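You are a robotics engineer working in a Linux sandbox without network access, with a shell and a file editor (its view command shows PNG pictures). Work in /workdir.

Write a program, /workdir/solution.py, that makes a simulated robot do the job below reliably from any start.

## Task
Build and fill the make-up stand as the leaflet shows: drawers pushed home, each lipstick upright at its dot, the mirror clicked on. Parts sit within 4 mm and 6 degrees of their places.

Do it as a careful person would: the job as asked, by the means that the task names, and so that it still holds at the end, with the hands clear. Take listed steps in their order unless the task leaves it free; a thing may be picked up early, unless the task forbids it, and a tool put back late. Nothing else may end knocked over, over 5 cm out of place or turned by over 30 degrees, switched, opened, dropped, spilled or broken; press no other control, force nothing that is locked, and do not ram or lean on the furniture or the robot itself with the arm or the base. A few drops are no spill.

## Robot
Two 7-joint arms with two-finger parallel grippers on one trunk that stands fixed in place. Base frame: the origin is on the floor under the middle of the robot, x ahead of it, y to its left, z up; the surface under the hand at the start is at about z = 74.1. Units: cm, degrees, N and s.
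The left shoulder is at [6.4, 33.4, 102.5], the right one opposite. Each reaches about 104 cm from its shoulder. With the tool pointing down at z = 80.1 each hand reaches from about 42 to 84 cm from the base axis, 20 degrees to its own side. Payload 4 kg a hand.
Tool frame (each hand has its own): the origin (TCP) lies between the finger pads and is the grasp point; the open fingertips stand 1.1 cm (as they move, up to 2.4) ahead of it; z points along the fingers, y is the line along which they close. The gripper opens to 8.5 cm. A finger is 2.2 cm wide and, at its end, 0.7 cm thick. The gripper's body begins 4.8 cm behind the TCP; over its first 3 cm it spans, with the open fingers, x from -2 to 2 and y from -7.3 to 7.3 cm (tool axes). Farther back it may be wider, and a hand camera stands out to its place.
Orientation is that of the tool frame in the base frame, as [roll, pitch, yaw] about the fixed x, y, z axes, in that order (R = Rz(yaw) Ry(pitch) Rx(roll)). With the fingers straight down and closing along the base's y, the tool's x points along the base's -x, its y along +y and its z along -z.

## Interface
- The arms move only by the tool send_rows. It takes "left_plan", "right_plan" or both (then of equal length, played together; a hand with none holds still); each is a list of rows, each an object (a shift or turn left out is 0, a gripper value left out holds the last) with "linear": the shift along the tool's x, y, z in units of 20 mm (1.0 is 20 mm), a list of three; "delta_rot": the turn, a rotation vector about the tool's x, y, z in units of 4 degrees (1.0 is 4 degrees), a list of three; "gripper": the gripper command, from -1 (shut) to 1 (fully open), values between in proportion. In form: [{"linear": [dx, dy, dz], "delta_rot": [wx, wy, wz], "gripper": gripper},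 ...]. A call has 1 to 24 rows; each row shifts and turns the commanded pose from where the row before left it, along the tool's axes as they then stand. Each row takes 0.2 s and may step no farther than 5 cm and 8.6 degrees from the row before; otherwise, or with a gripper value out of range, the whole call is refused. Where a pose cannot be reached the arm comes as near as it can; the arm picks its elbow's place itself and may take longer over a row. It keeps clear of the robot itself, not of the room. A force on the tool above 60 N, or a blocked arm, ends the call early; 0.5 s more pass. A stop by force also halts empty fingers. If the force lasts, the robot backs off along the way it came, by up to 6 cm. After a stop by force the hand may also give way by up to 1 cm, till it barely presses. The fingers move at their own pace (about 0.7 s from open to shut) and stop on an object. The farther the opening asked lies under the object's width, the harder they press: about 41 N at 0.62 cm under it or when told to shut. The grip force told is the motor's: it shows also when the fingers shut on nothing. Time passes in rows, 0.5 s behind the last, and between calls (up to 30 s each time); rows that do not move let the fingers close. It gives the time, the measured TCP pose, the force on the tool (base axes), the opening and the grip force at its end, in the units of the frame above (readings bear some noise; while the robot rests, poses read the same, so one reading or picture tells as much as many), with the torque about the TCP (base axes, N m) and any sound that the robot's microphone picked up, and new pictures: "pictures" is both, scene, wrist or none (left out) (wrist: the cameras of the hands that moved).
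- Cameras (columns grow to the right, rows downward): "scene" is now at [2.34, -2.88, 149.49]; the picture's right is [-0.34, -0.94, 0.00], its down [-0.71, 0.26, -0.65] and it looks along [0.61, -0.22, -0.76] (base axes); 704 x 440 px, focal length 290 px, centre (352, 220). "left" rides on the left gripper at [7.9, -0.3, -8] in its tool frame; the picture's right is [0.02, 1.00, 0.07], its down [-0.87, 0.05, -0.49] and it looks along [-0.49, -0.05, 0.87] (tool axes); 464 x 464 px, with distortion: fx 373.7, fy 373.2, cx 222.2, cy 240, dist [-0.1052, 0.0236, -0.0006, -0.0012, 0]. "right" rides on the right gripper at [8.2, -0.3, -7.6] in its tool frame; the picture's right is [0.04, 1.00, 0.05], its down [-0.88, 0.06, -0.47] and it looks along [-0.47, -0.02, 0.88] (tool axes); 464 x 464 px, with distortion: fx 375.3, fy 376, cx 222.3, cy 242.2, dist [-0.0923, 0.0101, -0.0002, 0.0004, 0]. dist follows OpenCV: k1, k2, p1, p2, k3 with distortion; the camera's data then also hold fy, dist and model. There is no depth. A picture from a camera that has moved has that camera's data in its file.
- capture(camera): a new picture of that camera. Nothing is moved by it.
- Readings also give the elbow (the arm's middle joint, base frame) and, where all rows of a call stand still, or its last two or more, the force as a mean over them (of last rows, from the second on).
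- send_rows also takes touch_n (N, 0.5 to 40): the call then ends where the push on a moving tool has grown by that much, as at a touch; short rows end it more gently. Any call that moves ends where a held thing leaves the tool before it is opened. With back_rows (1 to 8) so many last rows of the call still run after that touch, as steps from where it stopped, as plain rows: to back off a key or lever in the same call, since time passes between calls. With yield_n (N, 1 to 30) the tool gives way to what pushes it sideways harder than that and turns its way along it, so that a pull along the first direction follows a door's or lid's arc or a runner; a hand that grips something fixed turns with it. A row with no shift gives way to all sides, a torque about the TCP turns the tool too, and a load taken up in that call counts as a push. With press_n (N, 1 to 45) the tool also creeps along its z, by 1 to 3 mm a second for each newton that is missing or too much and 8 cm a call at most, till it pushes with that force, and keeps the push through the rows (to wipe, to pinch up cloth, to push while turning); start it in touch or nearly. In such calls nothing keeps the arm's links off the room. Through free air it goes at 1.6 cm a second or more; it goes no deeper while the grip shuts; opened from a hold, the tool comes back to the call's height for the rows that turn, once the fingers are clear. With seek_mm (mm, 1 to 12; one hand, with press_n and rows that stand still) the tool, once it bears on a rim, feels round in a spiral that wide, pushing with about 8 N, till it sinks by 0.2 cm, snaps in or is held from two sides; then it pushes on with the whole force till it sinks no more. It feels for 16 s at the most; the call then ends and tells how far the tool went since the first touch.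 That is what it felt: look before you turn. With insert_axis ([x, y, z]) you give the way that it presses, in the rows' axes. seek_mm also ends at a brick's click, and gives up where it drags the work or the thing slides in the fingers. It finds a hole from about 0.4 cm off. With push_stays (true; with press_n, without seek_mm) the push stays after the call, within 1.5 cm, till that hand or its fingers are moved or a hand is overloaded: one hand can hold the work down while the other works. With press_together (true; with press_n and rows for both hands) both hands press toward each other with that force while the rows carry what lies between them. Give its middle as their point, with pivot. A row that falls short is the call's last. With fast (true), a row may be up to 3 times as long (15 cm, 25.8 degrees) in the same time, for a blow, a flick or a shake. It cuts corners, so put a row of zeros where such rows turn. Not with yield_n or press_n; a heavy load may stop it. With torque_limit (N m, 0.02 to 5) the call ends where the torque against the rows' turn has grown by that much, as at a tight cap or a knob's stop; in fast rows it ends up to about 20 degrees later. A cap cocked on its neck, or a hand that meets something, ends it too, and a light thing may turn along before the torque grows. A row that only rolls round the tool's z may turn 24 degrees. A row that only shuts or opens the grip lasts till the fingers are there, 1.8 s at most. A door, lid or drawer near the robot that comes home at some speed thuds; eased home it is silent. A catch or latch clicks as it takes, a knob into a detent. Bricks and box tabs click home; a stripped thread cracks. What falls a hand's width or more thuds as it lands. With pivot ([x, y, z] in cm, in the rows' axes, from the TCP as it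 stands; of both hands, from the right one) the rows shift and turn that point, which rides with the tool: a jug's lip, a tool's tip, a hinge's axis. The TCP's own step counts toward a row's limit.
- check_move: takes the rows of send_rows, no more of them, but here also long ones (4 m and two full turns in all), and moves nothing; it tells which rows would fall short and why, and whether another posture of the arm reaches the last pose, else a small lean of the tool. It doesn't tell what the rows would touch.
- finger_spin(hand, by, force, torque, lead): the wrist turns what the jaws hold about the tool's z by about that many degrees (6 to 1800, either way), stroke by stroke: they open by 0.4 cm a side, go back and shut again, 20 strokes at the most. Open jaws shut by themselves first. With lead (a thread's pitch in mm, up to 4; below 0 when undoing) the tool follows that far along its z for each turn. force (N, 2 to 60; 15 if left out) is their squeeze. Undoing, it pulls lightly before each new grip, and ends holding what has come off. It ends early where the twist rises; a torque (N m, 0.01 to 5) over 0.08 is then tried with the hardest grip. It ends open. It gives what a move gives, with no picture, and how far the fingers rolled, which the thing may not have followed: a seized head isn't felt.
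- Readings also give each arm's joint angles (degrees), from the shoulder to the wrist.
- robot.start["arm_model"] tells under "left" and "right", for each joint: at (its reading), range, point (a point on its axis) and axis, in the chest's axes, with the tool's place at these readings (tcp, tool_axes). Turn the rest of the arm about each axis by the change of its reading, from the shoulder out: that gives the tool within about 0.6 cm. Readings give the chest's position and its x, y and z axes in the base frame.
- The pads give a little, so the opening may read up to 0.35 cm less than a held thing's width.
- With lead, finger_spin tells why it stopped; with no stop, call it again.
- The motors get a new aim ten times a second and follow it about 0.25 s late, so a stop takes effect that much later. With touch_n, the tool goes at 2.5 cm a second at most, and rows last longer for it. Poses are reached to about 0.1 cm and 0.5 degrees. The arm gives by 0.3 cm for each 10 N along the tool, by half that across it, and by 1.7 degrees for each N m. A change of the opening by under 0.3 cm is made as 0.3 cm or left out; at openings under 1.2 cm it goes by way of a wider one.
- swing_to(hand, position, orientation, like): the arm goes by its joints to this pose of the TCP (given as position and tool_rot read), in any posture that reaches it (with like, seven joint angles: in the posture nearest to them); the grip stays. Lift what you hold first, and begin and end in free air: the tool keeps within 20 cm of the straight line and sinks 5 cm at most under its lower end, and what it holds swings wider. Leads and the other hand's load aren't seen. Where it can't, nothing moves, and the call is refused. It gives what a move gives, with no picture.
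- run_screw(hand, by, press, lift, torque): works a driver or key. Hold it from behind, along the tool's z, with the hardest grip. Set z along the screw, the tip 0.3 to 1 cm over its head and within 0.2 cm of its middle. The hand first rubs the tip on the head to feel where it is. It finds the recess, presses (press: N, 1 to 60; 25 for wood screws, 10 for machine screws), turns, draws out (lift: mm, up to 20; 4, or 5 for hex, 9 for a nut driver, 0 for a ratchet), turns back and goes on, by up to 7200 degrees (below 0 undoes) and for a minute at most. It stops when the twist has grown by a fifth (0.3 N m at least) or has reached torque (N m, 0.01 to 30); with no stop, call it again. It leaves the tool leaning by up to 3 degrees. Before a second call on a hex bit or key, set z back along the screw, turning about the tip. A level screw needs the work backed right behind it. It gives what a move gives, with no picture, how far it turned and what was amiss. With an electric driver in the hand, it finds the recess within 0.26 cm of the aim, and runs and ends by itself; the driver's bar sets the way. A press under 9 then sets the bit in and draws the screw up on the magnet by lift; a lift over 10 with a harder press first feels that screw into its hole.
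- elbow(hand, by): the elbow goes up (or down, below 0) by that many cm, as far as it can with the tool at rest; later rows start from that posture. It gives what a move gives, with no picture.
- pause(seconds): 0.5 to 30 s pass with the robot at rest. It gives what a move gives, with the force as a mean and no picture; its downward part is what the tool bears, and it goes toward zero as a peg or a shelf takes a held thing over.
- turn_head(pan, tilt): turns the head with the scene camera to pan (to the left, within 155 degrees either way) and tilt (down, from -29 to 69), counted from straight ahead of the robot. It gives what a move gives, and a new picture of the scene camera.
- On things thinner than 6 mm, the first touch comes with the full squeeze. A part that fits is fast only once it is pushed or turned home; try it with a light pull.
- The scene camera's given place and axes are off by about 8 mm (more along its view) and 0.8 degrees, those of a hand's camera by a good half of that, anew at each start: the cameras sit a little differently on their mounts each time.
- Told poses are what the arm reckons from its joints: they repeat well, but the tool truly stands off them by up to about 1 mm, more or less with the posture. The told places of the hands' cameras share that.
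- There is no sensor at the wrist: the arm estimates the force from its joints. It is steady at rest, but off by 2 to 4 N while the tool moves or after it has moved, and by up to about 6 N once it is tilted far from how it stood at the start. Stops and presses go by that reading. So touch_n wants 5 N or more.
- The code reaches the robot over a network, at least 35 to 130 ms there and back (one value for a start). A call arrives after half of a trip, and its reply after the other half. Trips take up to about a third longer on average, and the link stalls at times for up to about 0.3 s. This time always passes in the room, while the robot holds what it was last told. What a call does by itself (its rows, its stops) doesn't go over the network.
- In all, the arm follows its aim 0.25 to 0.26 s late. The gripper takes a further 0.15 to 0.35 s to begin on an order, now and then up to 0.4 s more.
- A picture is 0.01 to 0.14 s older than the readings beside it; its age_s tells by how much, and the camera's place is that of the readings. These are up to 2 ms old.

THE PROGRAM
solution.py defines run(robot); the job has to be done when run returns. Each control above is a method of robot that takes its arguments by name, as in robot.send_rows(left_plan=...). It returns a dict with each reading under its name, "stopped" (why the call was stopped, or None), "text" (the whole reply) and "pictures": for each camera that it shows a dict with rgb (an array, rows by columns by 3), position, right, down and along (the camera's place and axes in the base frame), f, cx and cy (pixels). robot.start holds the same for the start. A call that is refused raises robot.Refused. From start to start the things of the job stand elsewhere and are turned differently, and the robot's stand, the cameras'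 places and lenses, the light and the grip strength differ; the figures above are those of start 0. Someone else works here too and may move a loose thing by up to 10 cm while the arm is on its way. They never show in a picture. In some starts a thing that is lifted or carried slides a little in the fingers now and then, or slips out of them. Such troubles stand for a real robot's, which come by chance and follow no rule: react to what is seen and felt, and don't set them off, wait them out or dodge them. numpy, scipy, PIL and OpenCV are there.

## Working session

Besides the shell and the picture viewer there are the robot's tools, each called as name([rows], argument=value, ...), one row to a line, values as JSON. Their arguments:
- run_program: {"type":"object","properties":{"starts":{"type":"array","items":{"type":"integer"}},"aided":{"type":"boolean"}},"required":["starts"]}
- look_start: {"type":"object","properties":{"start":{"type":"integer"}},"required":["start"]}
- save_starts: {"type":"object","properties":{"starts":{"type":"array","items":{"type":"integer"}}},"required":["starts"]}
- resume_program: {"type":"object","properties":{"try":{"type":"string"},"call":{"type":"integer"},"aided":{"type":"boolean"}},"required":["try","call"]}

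Start 0 reads:
time_s: 0.0
left_position: [37.46, -3.1, 99.6]
left_tool_rot: [180.0, 0.0, 180.0]
left_wrist_force: [0.0, 0.0, 0.0]
left_torque: [0.0, 0.0, 0.0]
left_opening: 8.51
left_gripper_force: 0.1
left_joint angles: [41.2, 26.1, -11.8, 82.7, 5.4, 71.7, 126.5]
left_elbow: [20.2, 21.28, 140.31]
right_position: [50.06, -56.22, 99.85]
right_tool_rot: [-179.9, 0.0, -180.0]
right_wrist_force: [0.0, 0.0, 0.0]
right_torque: [0.0, 0.0, 0.0]
right_opening: 8.51
right_gripper_force: 0.1
right_joint angles: [-4.2, 30.8, 39.6, 79.7, -19.6, 76.4, -135.6]
right_elbow: [27.81, -35.31, 138.4]
chest position: [0.0, 0.0, 102.47]
chest axes: [[1.0, 0.0004, 0.0], [-0.0004, 1.0, 0.0], [0.0, 0.0, 1.0]]
head pan, tilt: [-19.9, 49.3]
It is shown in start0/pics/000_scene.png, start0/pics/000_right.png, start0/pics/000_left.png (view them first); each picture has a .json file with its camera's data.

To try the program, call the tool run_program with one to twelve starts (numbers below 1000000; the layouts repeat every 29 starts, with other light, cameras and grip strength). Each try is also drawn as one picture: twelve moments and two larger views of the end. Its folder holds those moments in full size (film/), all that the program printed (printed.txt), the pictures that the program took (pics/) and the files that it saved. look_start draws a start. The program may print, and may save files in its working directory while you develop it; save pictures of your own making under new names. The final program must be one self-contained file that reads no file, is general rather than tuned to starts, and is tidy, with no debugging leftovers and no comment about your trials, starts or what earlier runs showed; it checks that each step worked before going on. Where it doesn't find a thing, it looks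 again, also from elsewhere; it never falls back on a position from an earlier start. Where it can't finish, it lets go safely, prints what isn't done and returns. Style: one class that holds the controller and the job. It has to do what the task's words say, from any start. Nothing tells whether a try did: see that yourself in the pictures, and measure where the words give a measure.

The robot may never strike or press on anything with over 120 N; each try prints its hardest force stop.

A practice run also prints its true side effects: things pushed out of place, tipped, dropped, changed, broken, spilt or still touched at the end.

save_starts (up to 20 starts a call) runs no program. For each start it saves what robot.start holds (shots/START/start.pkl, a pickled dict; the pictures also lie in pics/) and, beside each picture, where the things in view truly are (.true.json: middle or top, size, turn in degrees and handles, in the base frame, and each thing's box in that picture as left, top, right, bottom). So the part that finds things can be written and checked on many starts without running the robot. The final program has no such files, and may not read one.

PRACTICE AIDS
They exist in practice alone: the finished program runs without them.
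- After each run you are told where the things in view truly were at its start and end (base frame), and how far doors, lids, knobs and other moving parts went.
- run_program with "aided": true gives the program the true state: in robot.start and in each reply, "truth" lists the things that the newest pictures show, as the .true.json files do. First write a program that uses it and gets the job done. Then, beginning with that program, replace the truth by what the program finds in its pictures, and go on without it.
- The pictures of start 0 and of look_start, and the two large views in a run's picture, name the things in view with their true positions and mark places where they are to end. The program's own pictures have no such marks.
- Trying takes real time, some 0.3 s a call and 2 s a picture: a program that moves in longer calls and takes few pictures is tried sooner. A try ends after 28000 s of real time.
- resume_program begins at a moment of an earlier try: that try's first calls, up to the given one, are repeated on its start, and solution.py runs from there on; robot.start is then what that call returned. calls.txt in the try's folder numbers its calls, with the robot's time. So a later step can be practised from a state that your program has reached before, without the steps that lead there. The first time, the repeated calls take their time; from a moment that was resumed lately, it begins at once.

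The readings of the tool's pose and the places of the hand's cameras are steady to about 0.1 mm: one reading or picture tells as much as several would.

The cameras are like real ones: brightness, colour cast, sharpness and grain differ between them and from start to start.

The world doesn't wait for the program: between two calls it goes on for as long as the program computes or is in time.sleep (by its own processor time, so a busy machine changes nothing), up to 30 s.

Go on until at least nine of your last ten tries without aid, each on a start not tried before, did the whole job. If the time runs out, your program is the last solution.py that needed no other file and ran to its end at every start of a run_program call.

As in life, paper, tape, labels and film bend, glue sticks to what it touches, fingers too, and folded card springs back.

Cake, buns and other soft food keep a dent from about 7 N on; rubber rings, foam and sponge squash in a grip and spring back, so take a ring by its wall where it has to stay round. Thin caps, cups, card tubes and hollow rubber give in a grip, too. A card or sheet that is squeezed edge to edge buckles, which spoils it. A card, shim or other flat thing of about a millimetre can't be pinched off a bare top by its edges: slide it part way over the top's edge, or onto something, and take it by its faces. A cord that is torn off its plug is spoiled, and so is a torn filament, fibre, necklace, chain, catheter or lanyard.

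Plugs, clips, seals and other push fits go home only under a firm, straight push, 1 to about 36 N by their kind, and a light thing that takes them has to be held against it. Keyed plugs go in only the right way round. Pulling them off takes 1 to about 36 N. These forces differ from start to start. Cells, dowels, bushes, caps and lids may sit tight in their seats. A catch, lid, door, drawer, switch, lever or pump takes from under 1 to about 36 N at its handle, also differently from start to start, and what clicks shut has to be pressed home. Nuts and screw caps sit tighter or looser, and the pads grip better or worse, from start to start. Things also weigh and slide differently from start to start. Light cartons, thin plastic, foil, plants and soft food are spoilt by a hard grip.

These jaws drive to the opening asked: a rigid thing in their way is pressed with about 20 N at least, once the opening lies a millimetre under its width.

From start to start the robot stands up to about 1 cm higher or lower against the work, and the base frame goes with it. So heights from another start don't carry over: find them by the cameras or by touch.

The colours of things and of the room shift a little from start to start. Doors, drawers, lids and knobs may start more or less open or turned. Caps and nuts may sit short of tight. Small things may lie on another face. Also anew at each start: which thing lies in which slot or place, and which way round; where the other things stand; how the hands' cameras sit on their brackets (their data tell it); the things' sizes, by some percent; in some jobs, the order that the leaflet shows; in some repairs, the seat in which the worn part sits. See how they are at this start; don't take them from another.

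```bash
cd /workdir && ls -laR . | head -50 && cat start0/pics/*.json && nproc && free -g && python -V
```

```text
.:
total 16
drwxr-xr-x  4 agent agent 4096 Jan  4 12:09 .
drwxr-xr-x 22 root  root  4096 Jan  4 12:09 ..
drwxr-xr-x  2 agent agent 4096 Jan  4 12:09 pics
drwxr-xr-x  3 agent agent 4096 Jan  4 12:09 start0

./pics:
total 8
drwxr-xr-x 2 agent agent 4096 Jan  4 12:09 .
drwxr-xr-x 4 agent agent 4096 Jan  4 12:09 ..

./start0:
total 12
drwxr-xr-x 3 agent agent 4096 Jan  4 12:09 .
drwxr-xr-x 4 agent agent 4096 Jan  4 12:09 ..
drwxr-xr-x 2 agent agent 4096 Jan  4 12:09 pics

./start0/pics:
total 1100
drwxr-xr-x 2 agent agent   4096 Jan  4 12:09 .
drwxr-xr-x 3 agent agent   4096 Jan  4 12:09 ..
-rw-r--r-- 1 agent agent    277 Jan  1  1970 000_left.json
-rw-r--r-- 1 agent agent 283612 Jan  1  1970 000_left.png
-rw-r--r-- 1 agent agent    277 Jan  1  1970 000_right.json
-rw-r--r-- 1 agent agent 288507 Jan  1  1970 000_right.png
-rw-r--r-- 1 agent agent    196 Jan  1  1970 000_scene.json
-rw-r--r-- 1 agent agent 525903 Jan  1  1970 000_scene.png
{"position": [29.63, -3.53, 107.64], "right": [-0.0188, 0.9976, -0.0672], "down": [0.869, 0.0495, 0.4924], "along": [0.4946, -0.0491, -0.8678], "f": 373.7, "cx": 222.2, "cy": 240.0, "fy": 373.2, "dist": [-0.1052, 0.0236, -0.0006, -0.0012, 0], "model": "radial", "age_s": 0.062}{"position": [41.8, -56.46, 107.49], "right": [-0.0441, 0.9978, -0.0501], "down": [0.8798, 0.0626, 0.4713], "along": [0.4734, -0.0232, -0.8805], "f": 375.3, "cx": 222.3, "cy": 242.2, "fy": 376.0, "dist": [-0.0923, 0.0101, -0.0002, 0.0004, 0], "model": "radial", "age_s": 0.067}{"position": [2.34, -2.88, 149.49], "right": [-0.3408, -0.9401, 0.0], "down": [-0.7129, 0.2584, -0.6519], "along": [0.6129, -0.2221, -0.7583], "f": 289.7, "cx": 352.0, "cy": 220.0, "age_s":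 0.088}2
               total        used        free      shared  buff/cache   available
Mem:               3           0           3           0           0           3
Swap:              0           0           0
Python 3.13.15
```

View /workdir/start0/pics/000_scene.png

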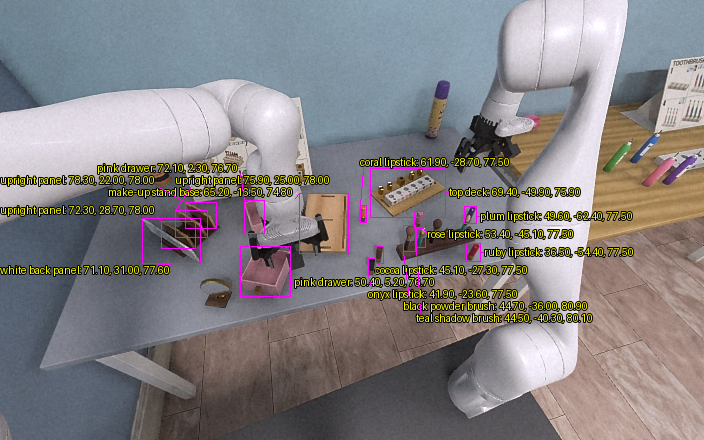

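View /workdir/start0/pics/000_right.png

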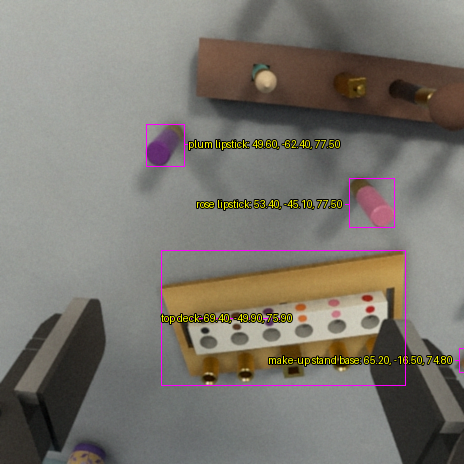

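View /workdir/start0/pics/000_left.png

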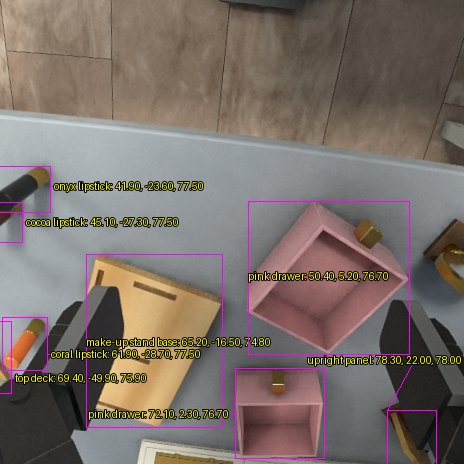

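save_starts(starts=[0,1,2,3,4,5,6,7,8,9,10,11])

```text
shots/0: start.pkl, pics/000_scene.true.json, pics/000_right.true.json, pics/000_left.true.json
shots/1: start.pkl, pics/000_scene.true.json, pics/000_right.true.json, pics/000_left.true.json
shots/2: start.pkl, pics/000_scene.true.json, pics/000_right.true.json, pics/000_left.true.json
shots/3: start.pkl, pics/000_scene.true.json, pics/000_right.true.json, pics/000_left.true.json
shots/4: start.pkl, pics/000_scene.true.json, pics/000_right.true.json, pics/000_left.true.json
shots/5: start.pkl, pics/000_scene.true.json, pics/000_right.true.json, pics/000_left.true.json
shots/6: start.pkl, pics/000_scene.true.json, pics/000_right.true.json, pics/000_left.true.json
shots/7: start.pkl, pics/000_scene.true.json, pics/000_right.true.json, pics/000_left.true.json
shots/8: start.pkl, pics/000_scene.true.json, pics/000_right.true.json, pics/000_left.true.json
shots/9: start.pkl, pics/000_scene.true.json, pics/000_right.true.json, pics/000_left.true.json
shots/10: start.pkl, pics/000_scene.true.json, pics/000_right.true.json, pics/000_left.true.json
shots/11: start.pkl, pics/000_scene.true.json, pics/000_right.true.json, pics/000_left.true.json
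```

look_start(start=1)

```text
time_s: 0.0
left_position: [43.36, 15.34, 108.36]
left_tool_rot: [-180.0, 0.0, 179.9]
left_wrist_force: [0.0, 0.0, 0.0]
left_torque: [0.0, 0.0, 0.0]
left_opening: 8.53
left_gripper_force: 0.1
left_joint angles: [-3.0, 17.9, -39.2, 82.4, 11.2, 83.6, 143.9]
left_elbow: [18.48, 34.29, 142.59]
right_position: [48.42, -24.73, 104.34]
right_tool_rot: [180.0, 0.0, 179.9]
right_wrist_force: [0.0, 0.0, 0.0]
right_torque: [0.0, 0.0, 0.0]
right_opening: 8.53
right_gripper_force: 0.1
right_joint angles: [-29.3, 30.8, -66.2, 84.5, 28.2, 82.8, 142.6]
right_elbow: [23.89, -44.1, 138.9]
chest position: [0.02, 0.0, 102.49]
chest axes: [[1.0, -0.0003, 0.0], [0.0003, 1.0, 0.0], [0.0, 0.0, 1.0]]
head pan, tilt: [-6.0, 52.5]
pictures: runs/002_start1/pics/000_scene.png, runs/002_start1/pics/000_right.png, runs/002_start1/pics/000_left.png
```

```bash
cd /workdir && ls -R shots/0 && cat shots/0/pics/000_scene.true.json && python -c "
import pickle
s=pickle.load(open('shots/0/start.pkl','rb'))
for k,v in s.items():
    if k!='pictures': print(k,':',v)
for k,v in s['pictures'].items(): print(k,{a:(b if a!='rgb' else b.shape) for a,b in v.items()})
"
```

```text
shots/0:
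pics
start.pkl

shots/0/pics:
000_left.json
000_left.png
000_left.true.json
000_right.json
000_right.png
000_right.true.json
000_scene.json
000_scene.png
000_scene.true.json
{"time_s": 0.0, "things": [{"name": "make-up stand base", "centre": [65.2, -16.5, 74.8], "size": [25.4, 14.4, 1.3], "yaw": 160.0, "tilt": 0, "foot_top_z": [74.1, 75.4], "box": [299, 193, 348, 253]}, {"name": "upright panel", "centre": [72.3, 28.7, 78.0], "size": [0.8, 11.5, 7.1], "yaw": 129.0, "tilt": 0, "foot_top_z": [74.5, 81.5], "box": [161, 221, 195, 248]}, {"name": "upright panel", "centre": [75.9, 25.0, 78.0], "size": [0.8, 11.5, 7.1], "yaw": 129.0, "tilt": 0, "foot_top_z": [74.5, 81.5], "box": [175, 210, 207, 237]}, {"name": "upright panel", "centre": [78.3, 22.0, 78.0], "size": [0.8, 11.5, 7.1], "yaw": 129.0, "tilt": 0, "foot_top_z": [74.5, 81.5], "box": [185, 202, 216, 228]}, {"name": "white back panel", "centre": [71.1, 31.0, 77.6], "size": [23.1, 0.6, 6.3], "yaw": -141.0, "tilt": 0, "foot_top_z": [74.5, 80.8], "box": [142, 218, 200, 263]}, {"name": "pink drawer", "centre": [50.4, 5.2, 76.7], "size": [10.3, 13.4, 5.3], "yaw": -121.0, "tilt": 0, "foot_top_z": [74.1, 79.4], "box": [240, 246, 290, 296]}, {"name": "pink drawer", "centre": [72.1, 2.3, 76.7], "size": [10.3, 13.4, 5.3], "yaw": -85.0, "tilt": 0, "foot_top_z": [74.1, 79.4], "box": [244, 200, 264, 233]}, {"name": "top deck", "centre": [69.4, -49.9, 75.9], "size": [25.4, 13.4, 3.6], "yaw": -76.0, "tilt": 0, "foot_top_z": [74.1, 77.6], "box": [370, 168, 445, 217]}, {"name": "ruby lipstick", "centre": [36.5, -54.4, 77.5], "size": [1.8, 1.8, 6.9], "yaw": 29.0, "tilt": 0, "foot_top_z": [74.1, 81.0], "box": [466, 243, 480, 261]}, {"name": "rose lipstick", "centre": [53.4, -45.1, 77.5], "size": [1.8, 1.8, 6.9], "yaw": 79.0, "tilt": 0, "foot_top_z":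 [74.1, 81.0], "box": [414, 211, 423, 228]}, {"name": "coral lipstick", "centre": [61.9, -28.7, 77.5], "size": [1.8, 1.8, 6.9], "yaw": 40.0, "tilt": 0, "foot_top_z": [74.1, 81.0], "box": [360, 205, 366, 222]}, {"name": "plum lipstick", "centre": [49.6, -62.4, 77.5], "size": [1.8, 1.8, 6.9], "yaw": -172.0, "tilt": 0, "foot_top_z": [74.1, 81.0], "box": [464, 206, 476, 223]}, {"name": "cocoa lipstick", "centre": [45.1, -27.3, 77.5], "size": [1.8, 1.8, 6.9], "yaw": -4.0, "tilt": 0, "foot_top_z": [74.1, 81.0], "box": [375, 246, 383, 263]}, {"name": "onyx lipstick", "centre": [41.9, -23.6, 77.5], "size": [1.8, 1.8, 6.9], "yaw": -83.0, "tilt": 0, "foot_top_z": [74.1, 81.0], "box": [368, 258, 375, 275]}, {"name": "black powder brush", "centre": [44.7, -36.0, 80.9], "size": [2.6, 2.6, 12.9], "yaw": 147.0, "tilt": 0, "foot_top_z": [74.5, 87.3], "box": [403, 225, 415, 251]}, {"name": "teal shadow brush", "centre": [44.5, -40.3, 80.1], "size": [1.2, 1.2, 11.3], "yaw": 172.0, "tilt": 0, "foot_top_z": [74.5, 85.8], "box": [416, 227, 425, 247]}]}stopped : None
text : time_s: 0.0
left_position: [37.46, -3.1, 99.6]
left_tool_rot: [180.0, 0.0, 180.0]
left_wrist_force: [0.0, 0.0, 0.0]
left_torque: [0.0, 0.0, 0.0]
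left_opening: 8.51
left_gripper_force: 0.1
left_joint angles: [41.2, 26.1, -11.8, 82.7, 5.4, 71.7, 126.5]
left_elbow: [20.2, 21.28, 140.31]
right_position: [50.06, -56.22, 99.85]
right_tool_rot: [-179.9, 0.0, -180.0]
right_wrist_force: [0.0, 0.0, 0.0]
right_torque: [0.0, 0.0, 0.0]
right_opening: 8.51
right_gripper_force: 0.1
right_joint angles: [-4.2, 30.8, 39.6, 79.7, -19.6, 76.4, -135.6]
right_elbow: [27.81, -35.31, 138.4]
chest position: [0.0, 0.0, 102.47]
chest axes: [[1.0, 0.0004, 0.0], [-0.0004, 1.0, 0.0], [0.0, 0.0, 1.0]]
head pan, tilt: [-19.9, 49.3]
time_s : 0.0
left_position : [37.46, -3.1, 99.6]
left_tool_rot : [180.0, 0.0, 180.0]
left_wrist_force : [0.0, 0.0, 0.0]
left_torque : [0.0, 0.0, 0.0]
left_opening : 8.51
left_gripper_force : 0.1
left_joint angles : [41.2, 26.1, -11.8, 82.7, 5.4, 71.7, 126.5]
left_elbow : [20.2, 21.28, 140.31]
right_position : [50.06, -56.22, 99.85]
right_tool_rot : [-179.9, 0.0, -180.0]
right_wrist_force : [0.0, 0.0, 0.0]
right_torque : [0.0, 0.0, 0.0]
right_opening : 8.51
right_gripper_force : 0.1
right_joint angles : [-4.2, 30.8, 39.6, 79.7, -19.6, 76.4, -135.6]
right_elbow : [27.81, -35.31, 138.4]
chest position : [0.0, 0.0, 102.47]
chest axes : [[1.0, 0.0004, 0.0], [-0.0004, 1.0, 0.0], [0.0, 0.0, 1.0]]
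head pan, tilt : [-19.9, 49.3]
arm_model : {'left': {'at': [41.16, 26.11, -11.77, 82.68, 5.42, 71.74, 126.55], 'range': [[-175.0, 175.0], [-126.0, 126.0], [-175.0, 175.0], [2.0, 145.0], [-175.0, 175.0], [-117.0, 117.0], [-175.0, 175.0]], 'point': [[6.0, 33.0, -12.84], [6.35, 33.4, 0.0], [13.75, 27.79, 18.89], [20.22, 21.3, 37.84], [31.51, 5.01, 31.37], [37.49, -3.09, 28.05], [37.47, -3.1, 11.31]], 'axis': [[0.0, 0.0, -1.0], [0.6581, 0.7529, 0.0], [0.3314, -0.2897, 0.8979], [0.7822, 0.6166, -0.0898], [0.5655, -0.763, -0.313], [0.8034, 0.5955, 0.0], [0.0002, -0.0003, -1.0]], 'slides': [False, False, False, False, False, False, False], 'tcp': [37.48, -3.1, -2.9], 'tool_axes': [[-1.0, 0.0, -0.0002], [0.0, 1.0, -0.0003], [0.0002, -0.0003, -1.0]]}, 'right': {'at': [-4.2, 30.84, 39.64, 79.71, -19.62, 76.35, -135.59], 'range': [[-175.0, 175.0], [-126.0, 126.0], [-175.0, 175.0], [2.0, 145.0], [-175.0, 175.0], [-117.0, 117.0], [-175.0, 175.0]], 'point': [[6.0, -33.0, -12.84], [5.96, -33.54, 0.0], [16.67, -34.96, 18.06], [27.81, -35.29, 35.92], [42.67, -49.0, 30.81], [50.03, -56.2, 28.32], [50.04, -56.21, 11.57]], 'axis': [[0.0, 0.0, 1.0], [0.0733, 0.9973, 0.0], [-0.5113, 0.0376, -0.8586], [0.6026, 0.7279, -0.3271], [-0.6941, 0.6803, 0.2352], [0.6998, 0.7143, -0.0008], [0.0, 0.0011, 1.0]], 'slides': [False, False, False, False, False, False, False], 'tcp': [50.04, -56.22, -2.63], 'tool_axes': [[-1.0, 0.0001, 0.0], [0.0001, 1.0, -0.0011], [0.0, -0.0011, -1.0]]}}
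scene {'position': array([  2.34,  -2.88, 149.49]), 'right': array([-0.3408, -0.9401,  0.    ]), 'down': array([-0.7129,  0.2584, -0.6519]), 'along': array([ 0.6129, -0.2221, -0.7583]), 'f': 289.7, 'cx': 352.0, 'cy': 220.0, 'age_s': 0.088, 'rgb': (440, 704, 3)}
right {'position': array([ 41.8 , -56.46, 107.49]), 'right': array([-0.0441,  0.9978, -0.0501]), 'down': array([0.8798, 0.0626, 0.4713]), 'along': array([ 0.4734, -0.0232, -0.8805]), 'f': 375.3, 'cx': 222.3, 'cy': 242.2, 'fy': 376.0, 'dist': array([-0.0923,  0.0101, -0.0002,  0.0004,  0.    ]), 'model': 'radial', 'age_s': 0.067, 'rgb': (464, 464, 3)}
left {'position': array([ 29.63,  -3.53, 107.64]), 'right': array([-0.0188,  0.9976, -0.0672]), 'down': array([0.869 , 0.0495, 0.4924]), 'along': array([ 0.4946, -0.0491, -0.8678]), 'f': 373.7, 'cx': 222.2, 'cy': 240.0, 'fy': 373.2, 'dist': array([-0.1052,  0.0236, -0.0006, -0.0012,  0.    ]), 'model': 'radial', 'age_s': 0.062, 'rgb': (464, 464, 3)}
```

View /workdir/runs/002_start1/pics/000_scene.png

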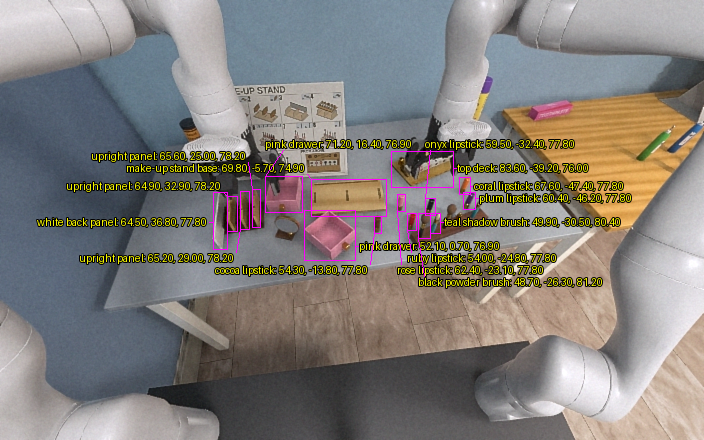

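```bash
cd /workdir && mkdir -p v && python -c "
import pickle, numpy as np, cv2, json
ims=[]
for i in range(12):
    s=pickle.load(open(f'shots/{i}/start.pkl','rb'))
    im=s['pictures']['scene']['rgb'][60:330,100:600,::-1].copy()
    im=cv2.resize(im,None,fx=1.3,fy=1.3,interpolation=cv2.INTER_CUBIC)
    cv2.putText(im,str(i),(5,25),0,1,(0,255,255),2)
    ims.append(im)
cv2.imwrite('v/a.jpg',np.vstack([np.hstack(ims[i:i+3]) for i in range(0,12,3)]))
for i in range(1,4):
    print(i)
    seen={}
    for c in ['scene','left','right']:
        for t in json.load(open(f'shots/{i}/pics/000_{c}.true.json'))['things']:
            t.pop('box'); seen[(t['name'],tuple(t['centre']))]=t
    for t in seen.values(): print(*t.values())
"
```

```text
1Traceback (most recent call last):
  File "<string>", line 16, in <module>
    t.pop('box'); seen[(t['name'],tuple(t['centre']))]=t
    ~~~~~^^^^^^^
KeyError: 'box'
```

View /workdir/v/a.jpg

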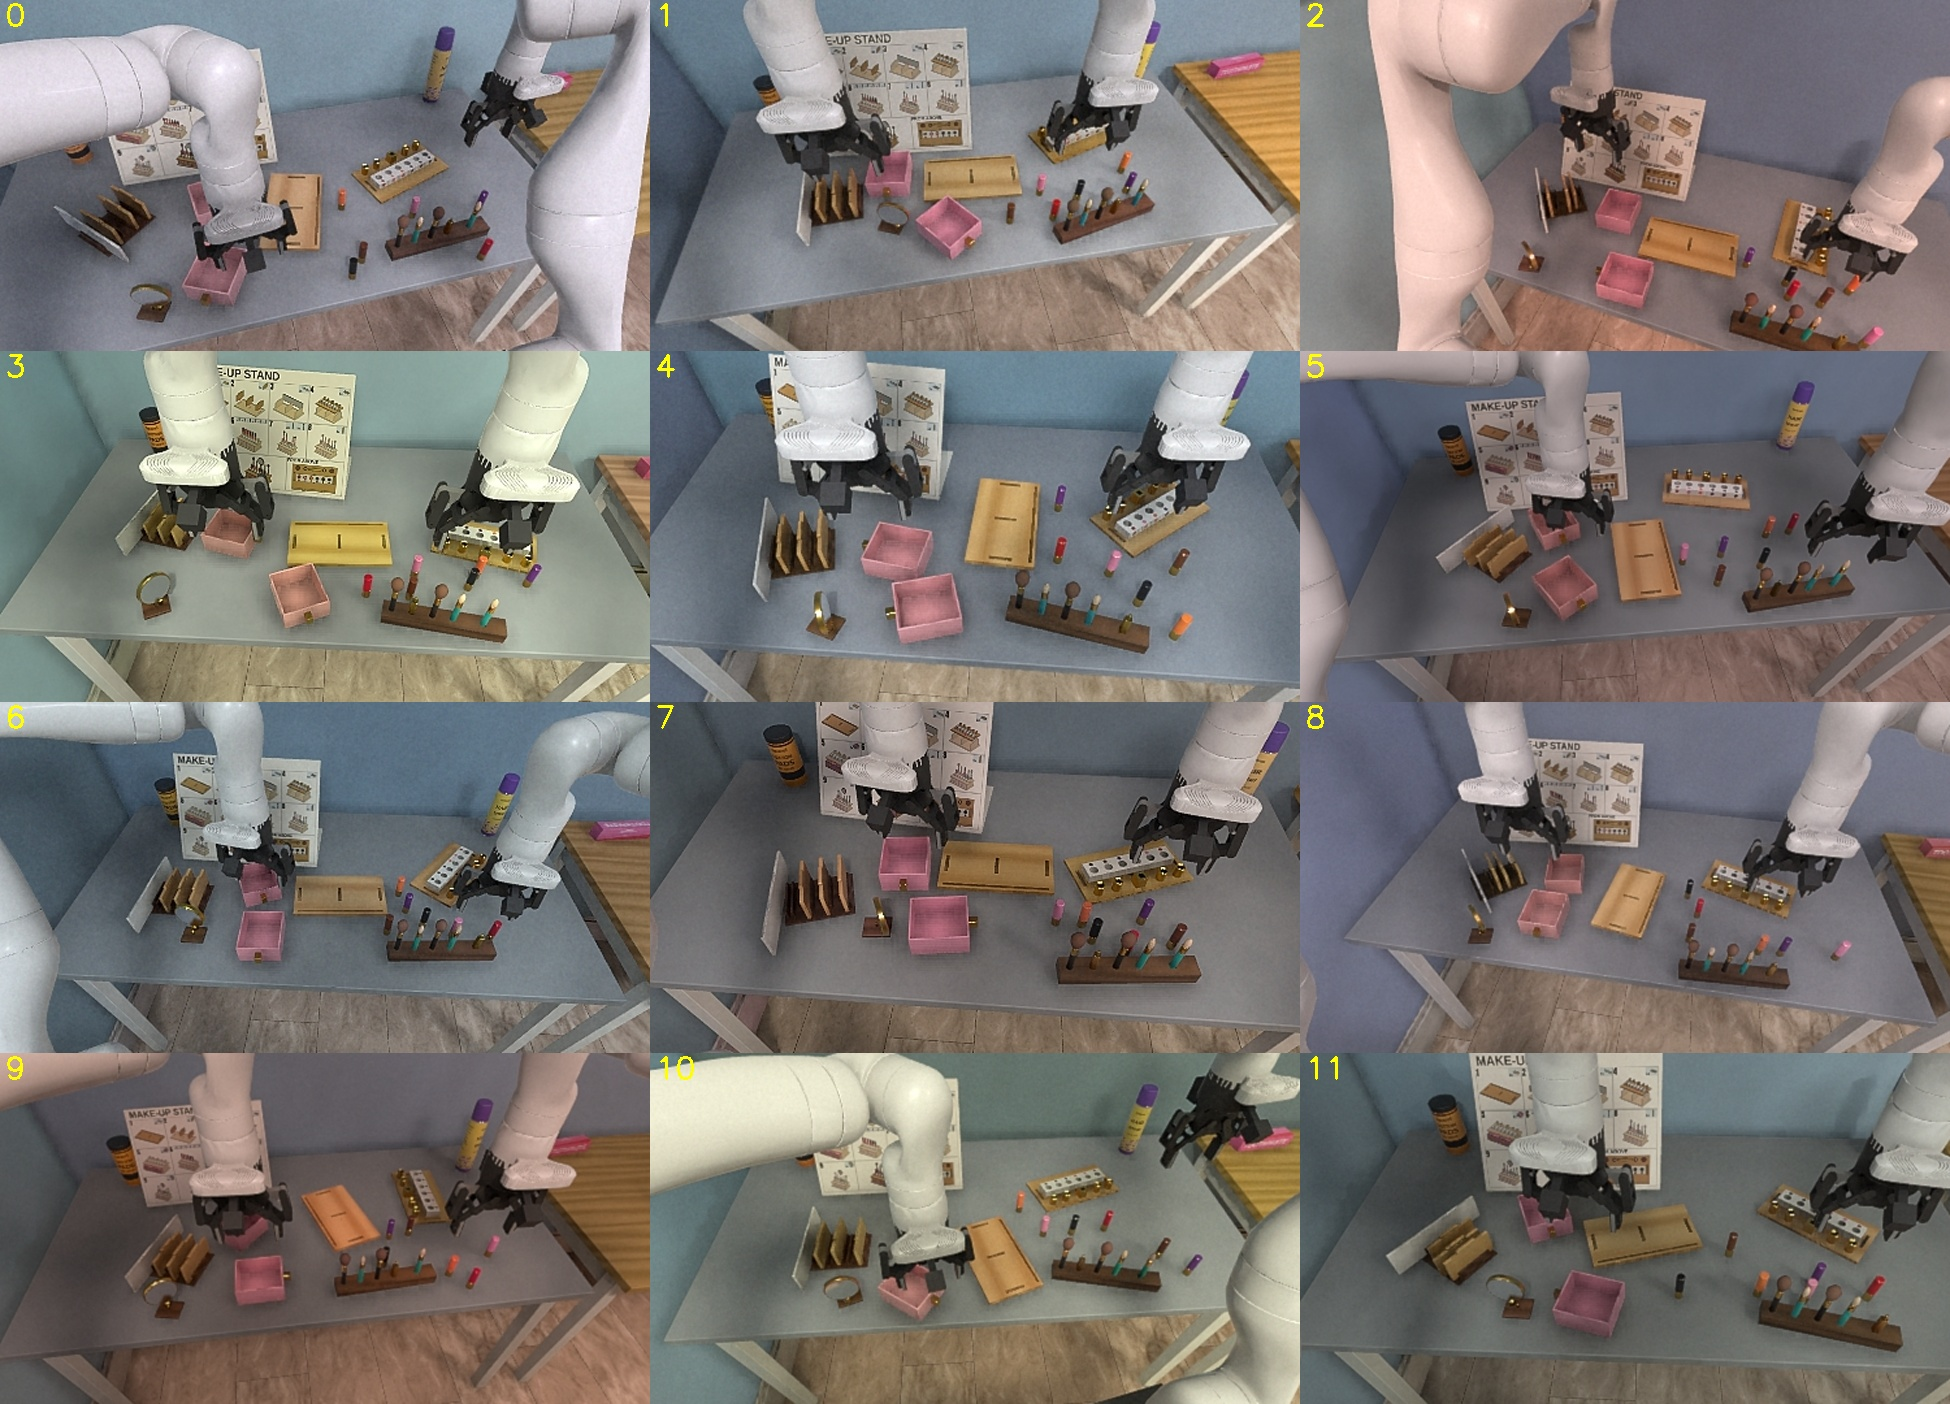

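save_starts(starts=[12,13,14,15,16,17,18,19,20,21,22,23,24,25,26,27,28])

```text
shots/12: start.pkl, pics/000_scene.true.json, pics/000_right.true.json, pics/000_left.true.json
shots/13: start.pkl, pics/000_scene.true.json, pics/000_right.true.json, pics/000_left.true.json
shots/14: start.pkl, pics/000_scene.true.json, pics/000_right.true.json, pics/000_left.true.json
shots/15: start.pkl, pics/000_scene.true.json, pics/000_right.true.json, pics/000_left.true.json
shots/16: start.pkl, pics/000_scene.true.json, pics/000_right.true.json, pics/000_left.true.json
shots/17: start.pkl, pics/000_scene.true.json, pics/000_right.true.json, pics/000_left.true.json
shots/18: start.pkl, pics/000_scene.true.json, pics/000_right.true.json, pics/000_left.true.json
shots/19: start.pkl, pics/000_scene.true.json, pics/000_right.true.json, pics/000_left.true.json
shots/20: start.pkl, pics/000_scene.true.json, pics/000_right.true.json, pics/000_left.true.json
shots/21: start.pkl, pics/000_scene.true.json, pics/000_right.true.json, pics/000_left.true.json
shots/22: start.pkl, pics/000_scene.true.json, pics/000_right.true.json, pics/000_left.true.json
shots/23: start.pkl, pics/000_scene.true.json, pics/000_right.true.json, pics/000_left.true.json
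shots/24: start.pkl, pics/000_scene.true.json, pics/000_right.true.json, pics/000_left.true.json
shots/25: start.pkl, pics/000_scene.true.json, pics/000_right.true.json, pics/000_left.true.json
shots/26: start.pkl, pics/000_scene.true.json, pics/000_right.true.json, pics/000_left.true.json
shots/27: start.pkl, pics/000_scene.true.json, pics/000_right.true.json, pics/000_left.true.json
shots/28: start.pkl, pics/000_scene.true.json, pics/000_right.true.json, pics/000_left.true.json
```

```bash
cd /workdir && python -c "
import pickle, numpy as np, cv2, json
for i in range(1,5):
    print(i)
    seen={}
    for c in ['scene','left','right']:
        for t in json.load(open(f'shots/{i}/pics/000_{c}.true.json'))['things']:
            t.pop('box',0); seen[(t['name'],tuple(t.get('centre',[])))]=t
    for t in seen.values(): print(*t.values()) if len(t)==6 else print(t)
"
```

```text
1
make-up stand base [69.8, -5.7, 74.9] [25.9, 14.7, 1.4] -92.0 0 [74.2, 75.6]
upright panel [64.9, 32.9, 78.2] [0.8, 11.8, 7.2] 95.0 0 [74.6, 81.8]
upright panel [65.2, 29.0, 78.2] [0.8, 11.8, 7.2] 95.0 0 [74.6, 81.8]
upright panel [65.6, 25.0, 78.2] [0.8, 11.8, 7.2] 95.0 0 [74.6, 81.8]
white back panel [64.5, 36.8, 77.8] [23.5, 0.6, 6.4] -175.0 0 [74.6, 81.0]
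pink drawer [52.1, 0.7, 76.9] [10.5, 13.7, 5.4] -50.0 0 [74.2, 79.6]
pink drawer [71.2, 16.4, 76.9] [10.5, 13.7, 5.4] -94.0 0 [74.2, 79.6]
top deck [83.6, -39.2, 76.0] [25.9, 13.7, 3.6] -69.0 0 [74.2, 77.8]
ruby lipstick [54.0, -24.8, 77.8] [1.9, 1.9, 7.1] -98.0 0 [74.2, 81.3]
rose lipstick [62.4, -23.1, 77.8] [1.9, 1.9, 7.1] 103.0 0 [74.2, 81.3]
coral lipstick [67.6, -47.4, 77.8] [1.9, 1.9, 7.1] -131.0 0 [74.2, 81.3]
plum lipstick [60.4, -46.2, 77.8] [1.9, 1.9, 7.1] -131.0 0 [74.2, 81.3]
cocoa lipstick [54.3, -13.8, 77.8] [1.9, 1.9, 7.1] -64.0 0 [74.2, 81.3]
onyx lipstick [59.5, -32.4, 77.8] [1.9, 1.9, 7.1] -111.0 0 [74.2, 81.3]
black powder brush [48.7, -26.3, 81.2] [2.6, 2.6, 13.1] -79.0 0 [74.6, 87.8]
teal shadow brush [49.9, -30.5, 80.4] [1.3, 1.3, 11.6] 128.0 0 [74.6, 86.2]
2
make-up stand base [64.9, 18.9, 74.8] [25.9, 14.7, 1.4] -78.0 0 [74.1, 75.5]
upright panel [58.9, 63.1, 78.1] [0.8, 11.8, 7.2] 136.0 0 [74.5, 81.7]
upright panel [63.3, 59.7, 78.1] [0.8, 11.8, 7.2] 135.0 0 [74.5, 81.7]
upright panel [65.5, 58.9, 78.1] [0.8, 11.8, 7.2] 136.0 0 [74.5, 81.7]
white back panel [57.7, 65.2, 77.7] [23.5, 0.6, 6.4] -135.0 0 [74.5, 80.9]
pink drawer [45.2, 29.3, 76.8] [10.5, 13.7, 5.4] -168.0 0 [74.1, 79.5]
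pink drawer [66.6, 42.2, 76.8] [10.5, 13.7, 5.4] 101.0 0 [74.1, 79.5]
top deck [85.3, -8.7, 75.9] [25.9, 13.7, 3.6] -178.0 0 [74.1, 77.7]
ruby lipstick [61.4, -8.5, 77.7] [1.9, 1.9, 7.1] -128.0 0 [74.1, 81.2]
rose lipstick [57.6, -25.6, 77.7] [1.9, 1.9, 7.1] 74.0 0 [74.1, 81.2]
coral lipstick [70.4, -21.4, 77.7] [1.9, 1.9, 7.1] 24.0 0 [74.1, 81.2]
plum lipstick [66.2, 3.3, 77.7] [1.9, 1.9, 7.1] -41.0 0 [74.1, 81.2]
cocoa lipstick [63.3, -15.7, 77.7] [1.9, 1.9, 7.1] -98.0 0 [74.1, 81.2]
onyx lipstick [65.4, -7.2, 77.7] [1.9, 1.9, 7.1] -97.0 0 [74.1, 81.2]
black powder brush [48.5, -0.1, 81.1] [2.6, 2.6, 13.1] 77.0 0 [74.5, 87.7]
teal shadow brush [49.3, -4.4, 80.3] [1.3, 1.3, 11.6] -79.0 0 [74.5, 86.1]
3
make-up stand base [72.0, -0.1, 74.8] [25.3, 14.4, 1.3] -87.0 0 [74.1, 75.4]
upright panel [75.0, 46.1, 78.0] [0.8, 11.5, 7.1] 78.0 0 [74.5, 81.5]
upright panel [74.2, 42.3, 78.0] [0.8, 11.5, 7.1] 78.0 0 [74.5, 81.5]
upright panel [73.3, 38.6, 78.0] [0.8, 11.5, 7.1] 78.0 0 [74.5, 81.5]
white back panel [75.8, 49.8, 77.6] [23.0, 0.6, 6.3] 168.0 0 [74.5, 80.7]
pink drawer [53.3, 7.8, 76.7] [10.3, 13.4, 5.3] -66.0 0 [74.1, 79.3]
pink drawer [71.8, 25.8, 76.7] [10.3, 13.4, 5.3] -13.0 0 [74.1, 79.3]
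top deck [74.5, -37.0, 75.9] [25.3, 13.4, 3.5] 76.0 0 [74.1, 77.6]
ruby lipstick [56.8, -6.8, 77.5] [1.8, 1.8, 6.9] -132.0 0 [74.1, 81.0]
rose lipstick [63.1, -18.2, 77.5] [1.8, 1.8, 6.9] -139.0 0 [74.1, 81.0]
coral lipstick [63.8, -32.9, 77.5] [1.8, 1.8, 6.9] 57.0 0 [74.1, 81.0]
plum lipstick [62.1, -44.4, 77.5] [1.8, 1.8, 6.9] 23.0 0 [74.1, 81.0]
cocoa lipstick [56.8, -16.6, 77.5] [1.8, 1.8, 6.9] -79.0 0 [74.1, 81.0]
onyx lipstick [60.2, -30.4, 77.5] [1.8, 1.8, 6.9] -50.0 0 [74.1, 81.0]
black powder brush [51.6, -12.1, 80.9] [2.6, 2.6, 12.8] -61.0 0 [74.5, 87.3]
teal shadow brush [49.0, -31.1, 80.1] [1.2, 1.2, 11.3] -165.0 0 [74.5, 85.8]
4
make-up stand base [73.0, -6.4, 73.9] [25.8, 14.7, 1.4] 172.0 0 [73.3, 74.6]
upright panel [63.2, 40.1, 77.2] [0.8, 11.7, 7.2] 101.0 0 [73.7, 80.8]
upright panel [63.9, 36.2, 77.2] [0.8, 11.7, 7.2] 101.0 0 [73.7, 80.8]
upright panel [64.7, 32.4, 77.2] [0.8, 11.7, 7.2] 101.0 0 [73.7, 80.8]
white back panel [62.4, 43.9, 76.9] [23.5, 0.6, 6.4] -169.0 0 [73.7, 80.1]
pink drawer [48.3, 10.4, 75.9] [10.5, 13.7, 5.4] -168.0 0 [73.3, 78.6]
pink drawer [62.1, 17.3, 75.9] [10.5, 13.7, 5.4] 167.0 0 [73.3, 78.6]
top deck [75.7, -40.4, 75.1] [25.8, 13.7, 3.6] -55.0 0 [73.3, 76.9]
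ruby lipstick [62.0, -17.3, 76.8] [1.9, 1.9, 7.0] -80.0 0 [73.3, 80.3]
rose lipstick [58.5, -27.6, 76.8] [1.9, 1.9, 7.0] -75.0 0 [73.3, 80.3]
coral lipstick [44.0, -37.4, 76.8] [1.9, 1.9, 7.0] -60.0 0 [73.3, 80.3]
plum lipstick [77.4, -19.0, 76.8] [1.9, 1.9, 7.0] -104.0 0 [73.3, 80.3]
cocoa lipstick [59.1, -41.4, 76.8] [1.9, 1.9, 7.0] -115.0 0 [73.3, 80.3]
onyx lipstick [51.4, -32.1, 76.8] [1.9, 1.9, 7.0] -53.0 0 [73.3, 80.3]
black powder brush [48.8, -8.0, 80.2] [2.6, 2.6, 13.1] 79.0 0 [73.7, 86.7]
teal shadow brush [47.7, -12.2, 79.4] [1.3, 1.3, 11.5] -125.0 0 [73.7, 85.2]
```

```bash
cd /workdir && cat > lib0.py <<'EOF'
import numpy as np, cv2, pickle, json
from scipy.spatial.transform import Rotation as Rot

def Rz(d): return Rot.from_euler('z', d, degrees=True).as_matrix()
def Ry(d): return Rot.from_euler('y', d, degrees=True).as_matrix()
def Rx(d): return Rot.from_euler('x', d, degrees=True).as_matrix()
DOWN = np.diag([-1., 1, -1])
class B:
    def __init__(s, robot):
        s.r = robot; s.st = robot.start; s.n = 0
    def pose(s, h):
        return np.array(s.st[h+'_position'], float), Rot.from_euler('xyz', s.st[h+'_tool_rot'], degrees=True).as_matrix()
    def rows(s, p0, R0, p1, R1, step=4.5, turn=8., grip=None):
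        rv = Rot.from_matrix(R0.T@R1).as_rotvec(degrees=True)
        n = max(1, int(np.ceil(np.linalg.norm(p1-p0)/step)), int(np.ceil(np.linalg.norm(rv)/turn)))
        dR = Rot.from_rotvec(rv/n, degrees=True).as_matrix()
        out = []; R = R0
        for i in range(n):
            row = {'linear': list(map(float, R.T@(p1-p0)/n/2)), 'delta_rot': list(map(float, rv/n/4))}
            if grip is not None: row['gripper'] = grip
            out.append(row); R = R@dR
        return out
    def move(s, h, p=None, R=None, step=4.5, turn=8., grip=None, pictures=None, **kw):
        p0, R0 = s.pose(h)
        p = p0 if p is None else np.array(p, float); R = R0 if R is None else R
        rows = s.rows(p0, R0, p, R, step, turn, grip)
        while rows:
            a = dict(kw); 
            if len(rows) <= 24 and pictures: a['pictures'] = pictures
            s.st = s.r.send_rows(**{h+'_plan': rows[:24]}, **a); rows = rows[24:]
            if s.st['stopped']: print('stopped', s.st['stopped']); break
        p1, R1 = s.pose(h)
        print('move', h, np.round(p, 2), 'err', np.round(p1-p, 2), np.round(Rot.from_matrix(R.T@R1).as_rotvec(degrees=True), 2), s.st[h+'_joint angles'], s.st[h+'_wrist_force'], s.st[h+'_opening'], s.st['time_s'])
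        return s.st
EOF
cat > e1.py <<'EOF'
def run(robot):
    b = B(robot)
    print(robot.start.get('truth'))
    b.move('right', [40,-45,110])
    b.move('left', [40,45,110])
    r = robot.turn_head(pan=0, tilt=45); print(r['text']); print(r.get('truth'))
    R = Ry(-35)@DOWN
    for p in ([72,13,100],[80,22,100],[80,13,100],[80,4,100],[80,4,92],[80,13,92],[80,22,92]):
        r = b.move('left', p, R, pictures='wrist')
    print(r['text']); print(r.get('truth'))
EOF
cat lib0.py e1.py > solution.py
python -c "
import pickle,numpy as np
s=pickle.load(open('shots/1/start.pkl','rb'));c=s['pictures']['scene']
for u,v in [(346,175),(300,176),(343,82),(240,85)]:
    d=c['along']+c['right']*(u-c['cx'])/c['f']+c['down']*(v-c['cy'])/c['f']
    print(c['position']+d*(74.2-c['position'][2])/d[2], c['position']+d*(92-c['position'][0])/d[0])
"
```

```text
[81.67365625 -6.88345984 74.2       ] [92.         -7.66988631 64.44634384]
[82.99058871 10.88108479 74.2       ] [92.         12.19334448 65.82938516]
[155.16927334 -12.01855656  74.2       ] [ 92.          -7.39890649 105.15193305]
[157.73734812  43.85905875  74.2       ] [ 92.          24.93250102 105.87756948]
```

```bash
cd /workdir && cat > e1.py <<'EOF'
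def run(robot):
    b = B(robot)
    print(robot.start.get('truth'))
    b.move('right', [40,-45,110])
    b.move('left', [40,45,110])
    r = robot.turn_head(pan=0, tilt=45); print(r['text']); print(r.get('truth'))
    R = Ry(-45)@DOWN
    for p in ([58,8,100],[70,17,102],[70,8,102],[70,0,102],[70,0,94],[70,8,94],[70,17,95]):
        r = b.move('left', p, R, pictures='wrist')
    print(r['text']); print(r.get('truth'))
EOF
cat lib0.py e1.py > solution.py
```

```text
(no output)
```

run_program(starts=[1], aided=true)

```text
start 1: the program ran to its end; ended at 18 s after 10 calls; force stops 0; side effects: none; picture: runs/004_start1/film.png
truly, at the start (base frame, cm): make-up stand base middle [69.8, -5.7, 74.9], turned -92.0 degrees; upright panel middle [64.9, 32.9, 78.2], turned 95.0 degrees; upright panel middle [65.2, 29.0, 78.2], turned 95.0 degrees; upright panel middle [65.6, 25.0, 78.2], turned 95.0 degrees; white back panel middle [64.5, 36.8, 77.8], turned -175.0 degrees; pink drawer middle [52.1, 0.7, 76.9], turned -50.0 degrees; pink drawer middle [71.2, 16.4, 76.9], turned -94.0 degrees; top deck middle [83.6, -39.2, 76.0], turned -69.0 degrees; ruby lipstick middle [54.0, -24.8, 77.8], turned -98.0 degrees; rose lipstick middle [62.4, -23.1, 77.8], turned 103.0 degrees; coral lipstick middle [67.6, -47.4, 77.8], turned -131.0 degrees; plum lipstick middle [60.4, -46.2, 77.8], turned -131.0 degrees; cocoa lipstick middle [54.3, -13.8, 77.8], turned -64.0 degrees; onyx lipstick middle [59.5, -32.4, 77.8], turned -111.0 degrees; black powder brush middle [48.7, -26.3, 81.2], turned -79.0 degrees; teal shadow brush middle [49.9, -30.5, 80.4], turned 128.0 degrees
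truly, at the end (base frame, cm): make-up stand base middle [69.8, -5.7, 74.9], turned -92.0 degrees; upright panel middle [64.9, 32.9, 78.2], turned 95.0 degrees; upright panel middle [65.2, 29.0, 78.2], turned 95.0 degrees; upright panel middle [65.6, 25.0, 78.2], turned 95.0 degrees; white back panel middle [64.5, 36.8, 77.8], turned -175.0 degrees; pink drawer middle [52.1, 0.7, 76.9], turned -50.0 degrees; pink drawer middle [71.2, 16.4, 76.9], turned -94.0 degrees; top deck middle [83.6, -39.2, 76.0], turned -69.0 degrees; ruby lipstick middle [54.0, -24.8, 77.8], turned -98.0 degrees; rose lipstick middle [62.4, -23.1, 77.8], turned 103.0 degrees; coral lipstick middle [67.6, -47.4, 77.8], turned -131.0 degrees; plum lipstick middle [60.4, -46.2, 77.8], turned -131.0 degrees; cocoa lipstick middle [54.3, -13.8, 77.8], turned -64.0 degrees; onyx lipstick middle [59.5, -32.4, 77.8], turned -111.0 degrees; black powder brush middle [48.7, -26.3, 81.2], turned -79.0 degrees; teal shadow brush middle [49.9, -30.5, 80.4], turned 128.0 degrees
r_force: 0.1
right_joint angles: [-75.6, 32.7, -94.8, 88.0, 32.7, 94.3, 162.5]
right_elbow: [10.41, -54.8, 138.21]
left joints allow a turn about the tool's z of: [90.0, -260.0]
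chest position: [0.02, 0.0, 102.49]
chest axes: [[1.0, 0.0, 0.0], [0.0, 1.0, 0.0], [0.0, 0.0, 1.0]]
head pan, tilt: [0.0, 45.0]
[{'name': 'make-up stand base', 'centre': [69.8, -5.7, 74.9], 'size': [25.9, 14.7, 1.4], 'yaw': -92.0, 'tilt': 0, 'foot_top_z': [74.2, 75.6]}, {'name': 'upright panel', 'centre': [64.9, 32.9, 78.2], 'size': [0.8, 11.8, 7.2], 'yaw': 95.0, 'tilt': 0, 'foot_top_z': [74.6, 81.8]}, {'name': 'upright panel', 'centre': [65.2, 29.0, 78.2], 'size': [0.8, 11.8, 7.2], 'yaw': 95.0, 'tilt': 0, 'foot_top_z': [74.6, 81.8]}, {'name': 'upright panel', 'centre': [65.6, 25.0, 78.2], 'size': [0.8, 11.8, 7.2], 'yaw': 95.0, 'tilt': 0, 'foot_top_z': [74.6, 81.8]}, {'name': 'white back panel', 'centre': [64.5, 36.8, 77.8], 'size': [23.5, 0.6, 6.4], 'yaw': -175.0, 'tilt': 0, 'foot_top_z': [74.6, 81.0]}, {'name': 'pink drawer', 'centre': [52.1, 0.7, 76.9], 'size': [10.5, 13.7, 5.4], 'yaw': -50.0, 'tilt': 0, 'foot_top_z': [74.2, 79.6]}, {'name': 'pink drawer', 'centre': [71.2, 16.4, 76.9], 'size': [10.5, 13.7, 5.4], 'yaw': -94.0, 'tilt': 0, 'foot_top_z': [74.2, 79.6]}, {'name': 'top deck', 'centre': [83.6, -39.2, 76.0], 'size': [25.9, 13.7, 3.6], 'yaw': -69.0, 'tilt': 0, 'foot_top_z': [74.2, 77.8]}, {'name': 'ruby lipstick', 'centre': [54.0, -24.8, 77.8], 'size': [1.9, 1.9, 7.1], 'yaw': -98.0, 'tilt': 0, 'foot_top_z': [74.2, 81.3]}, {'name': 'rose lipstick', 'centre': [62.4, -23.1, 77.8], 'size': [1.9, 1.9, 7.1], 'yaw': 103.0, 'tilt': 0, 'foot_top_z': [74.2, 81.3]}, {'name': 'coral lipstick', 'centre': [67.6, -47.4, 77.8], 'size': [1.9, 1.9, 7.1], 'yaw': -131.0, 'tilt': 0, 'foot_top_z': [74.2, 81.3]}, {'name': 'plum lipstick', 'centre': [60.4, -46.2, 77.8], 'size': [1.9, 1.9, 7.1], 'yaw': -131.0, 'tilt': 0, 'foot_top_z': [74.2, 81.3]}, {'name': 'cocoa lipstick', 'centre':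 [54.3, -13.8, 77.8], 'size': [1.9, 1.9, 7.1], 'yaw': -64.0, 'tilt': 0, 'foot_top_z': [74.2, 81.3]}, {'name': 'onyx lipstick', 'centre': [59.5, -32.4, 77.8], 'size': [1.9, 1.9, 7.1], 'yaw': -111.0, 'tilt': 0, 'foot_top_z': [74.2, 81.3]}, {'name': 'black powder brush', 'centre': [48.7, -26.3, 81.2], 'size': [2.6, 2.6, 13.1], 'yaw': -79.0, 'tilt': 0, 'foot_top_z': [74.6, 87.8]}, {'name': 'teal shadow brush', 'centre': [49.9, -30.5, 80.4], 'size': [1.3, 1.3, 11.6], 'yaw': 128.0, 'tilt': 0, 'foot_top_z': [74.6, 86.2]}]
```

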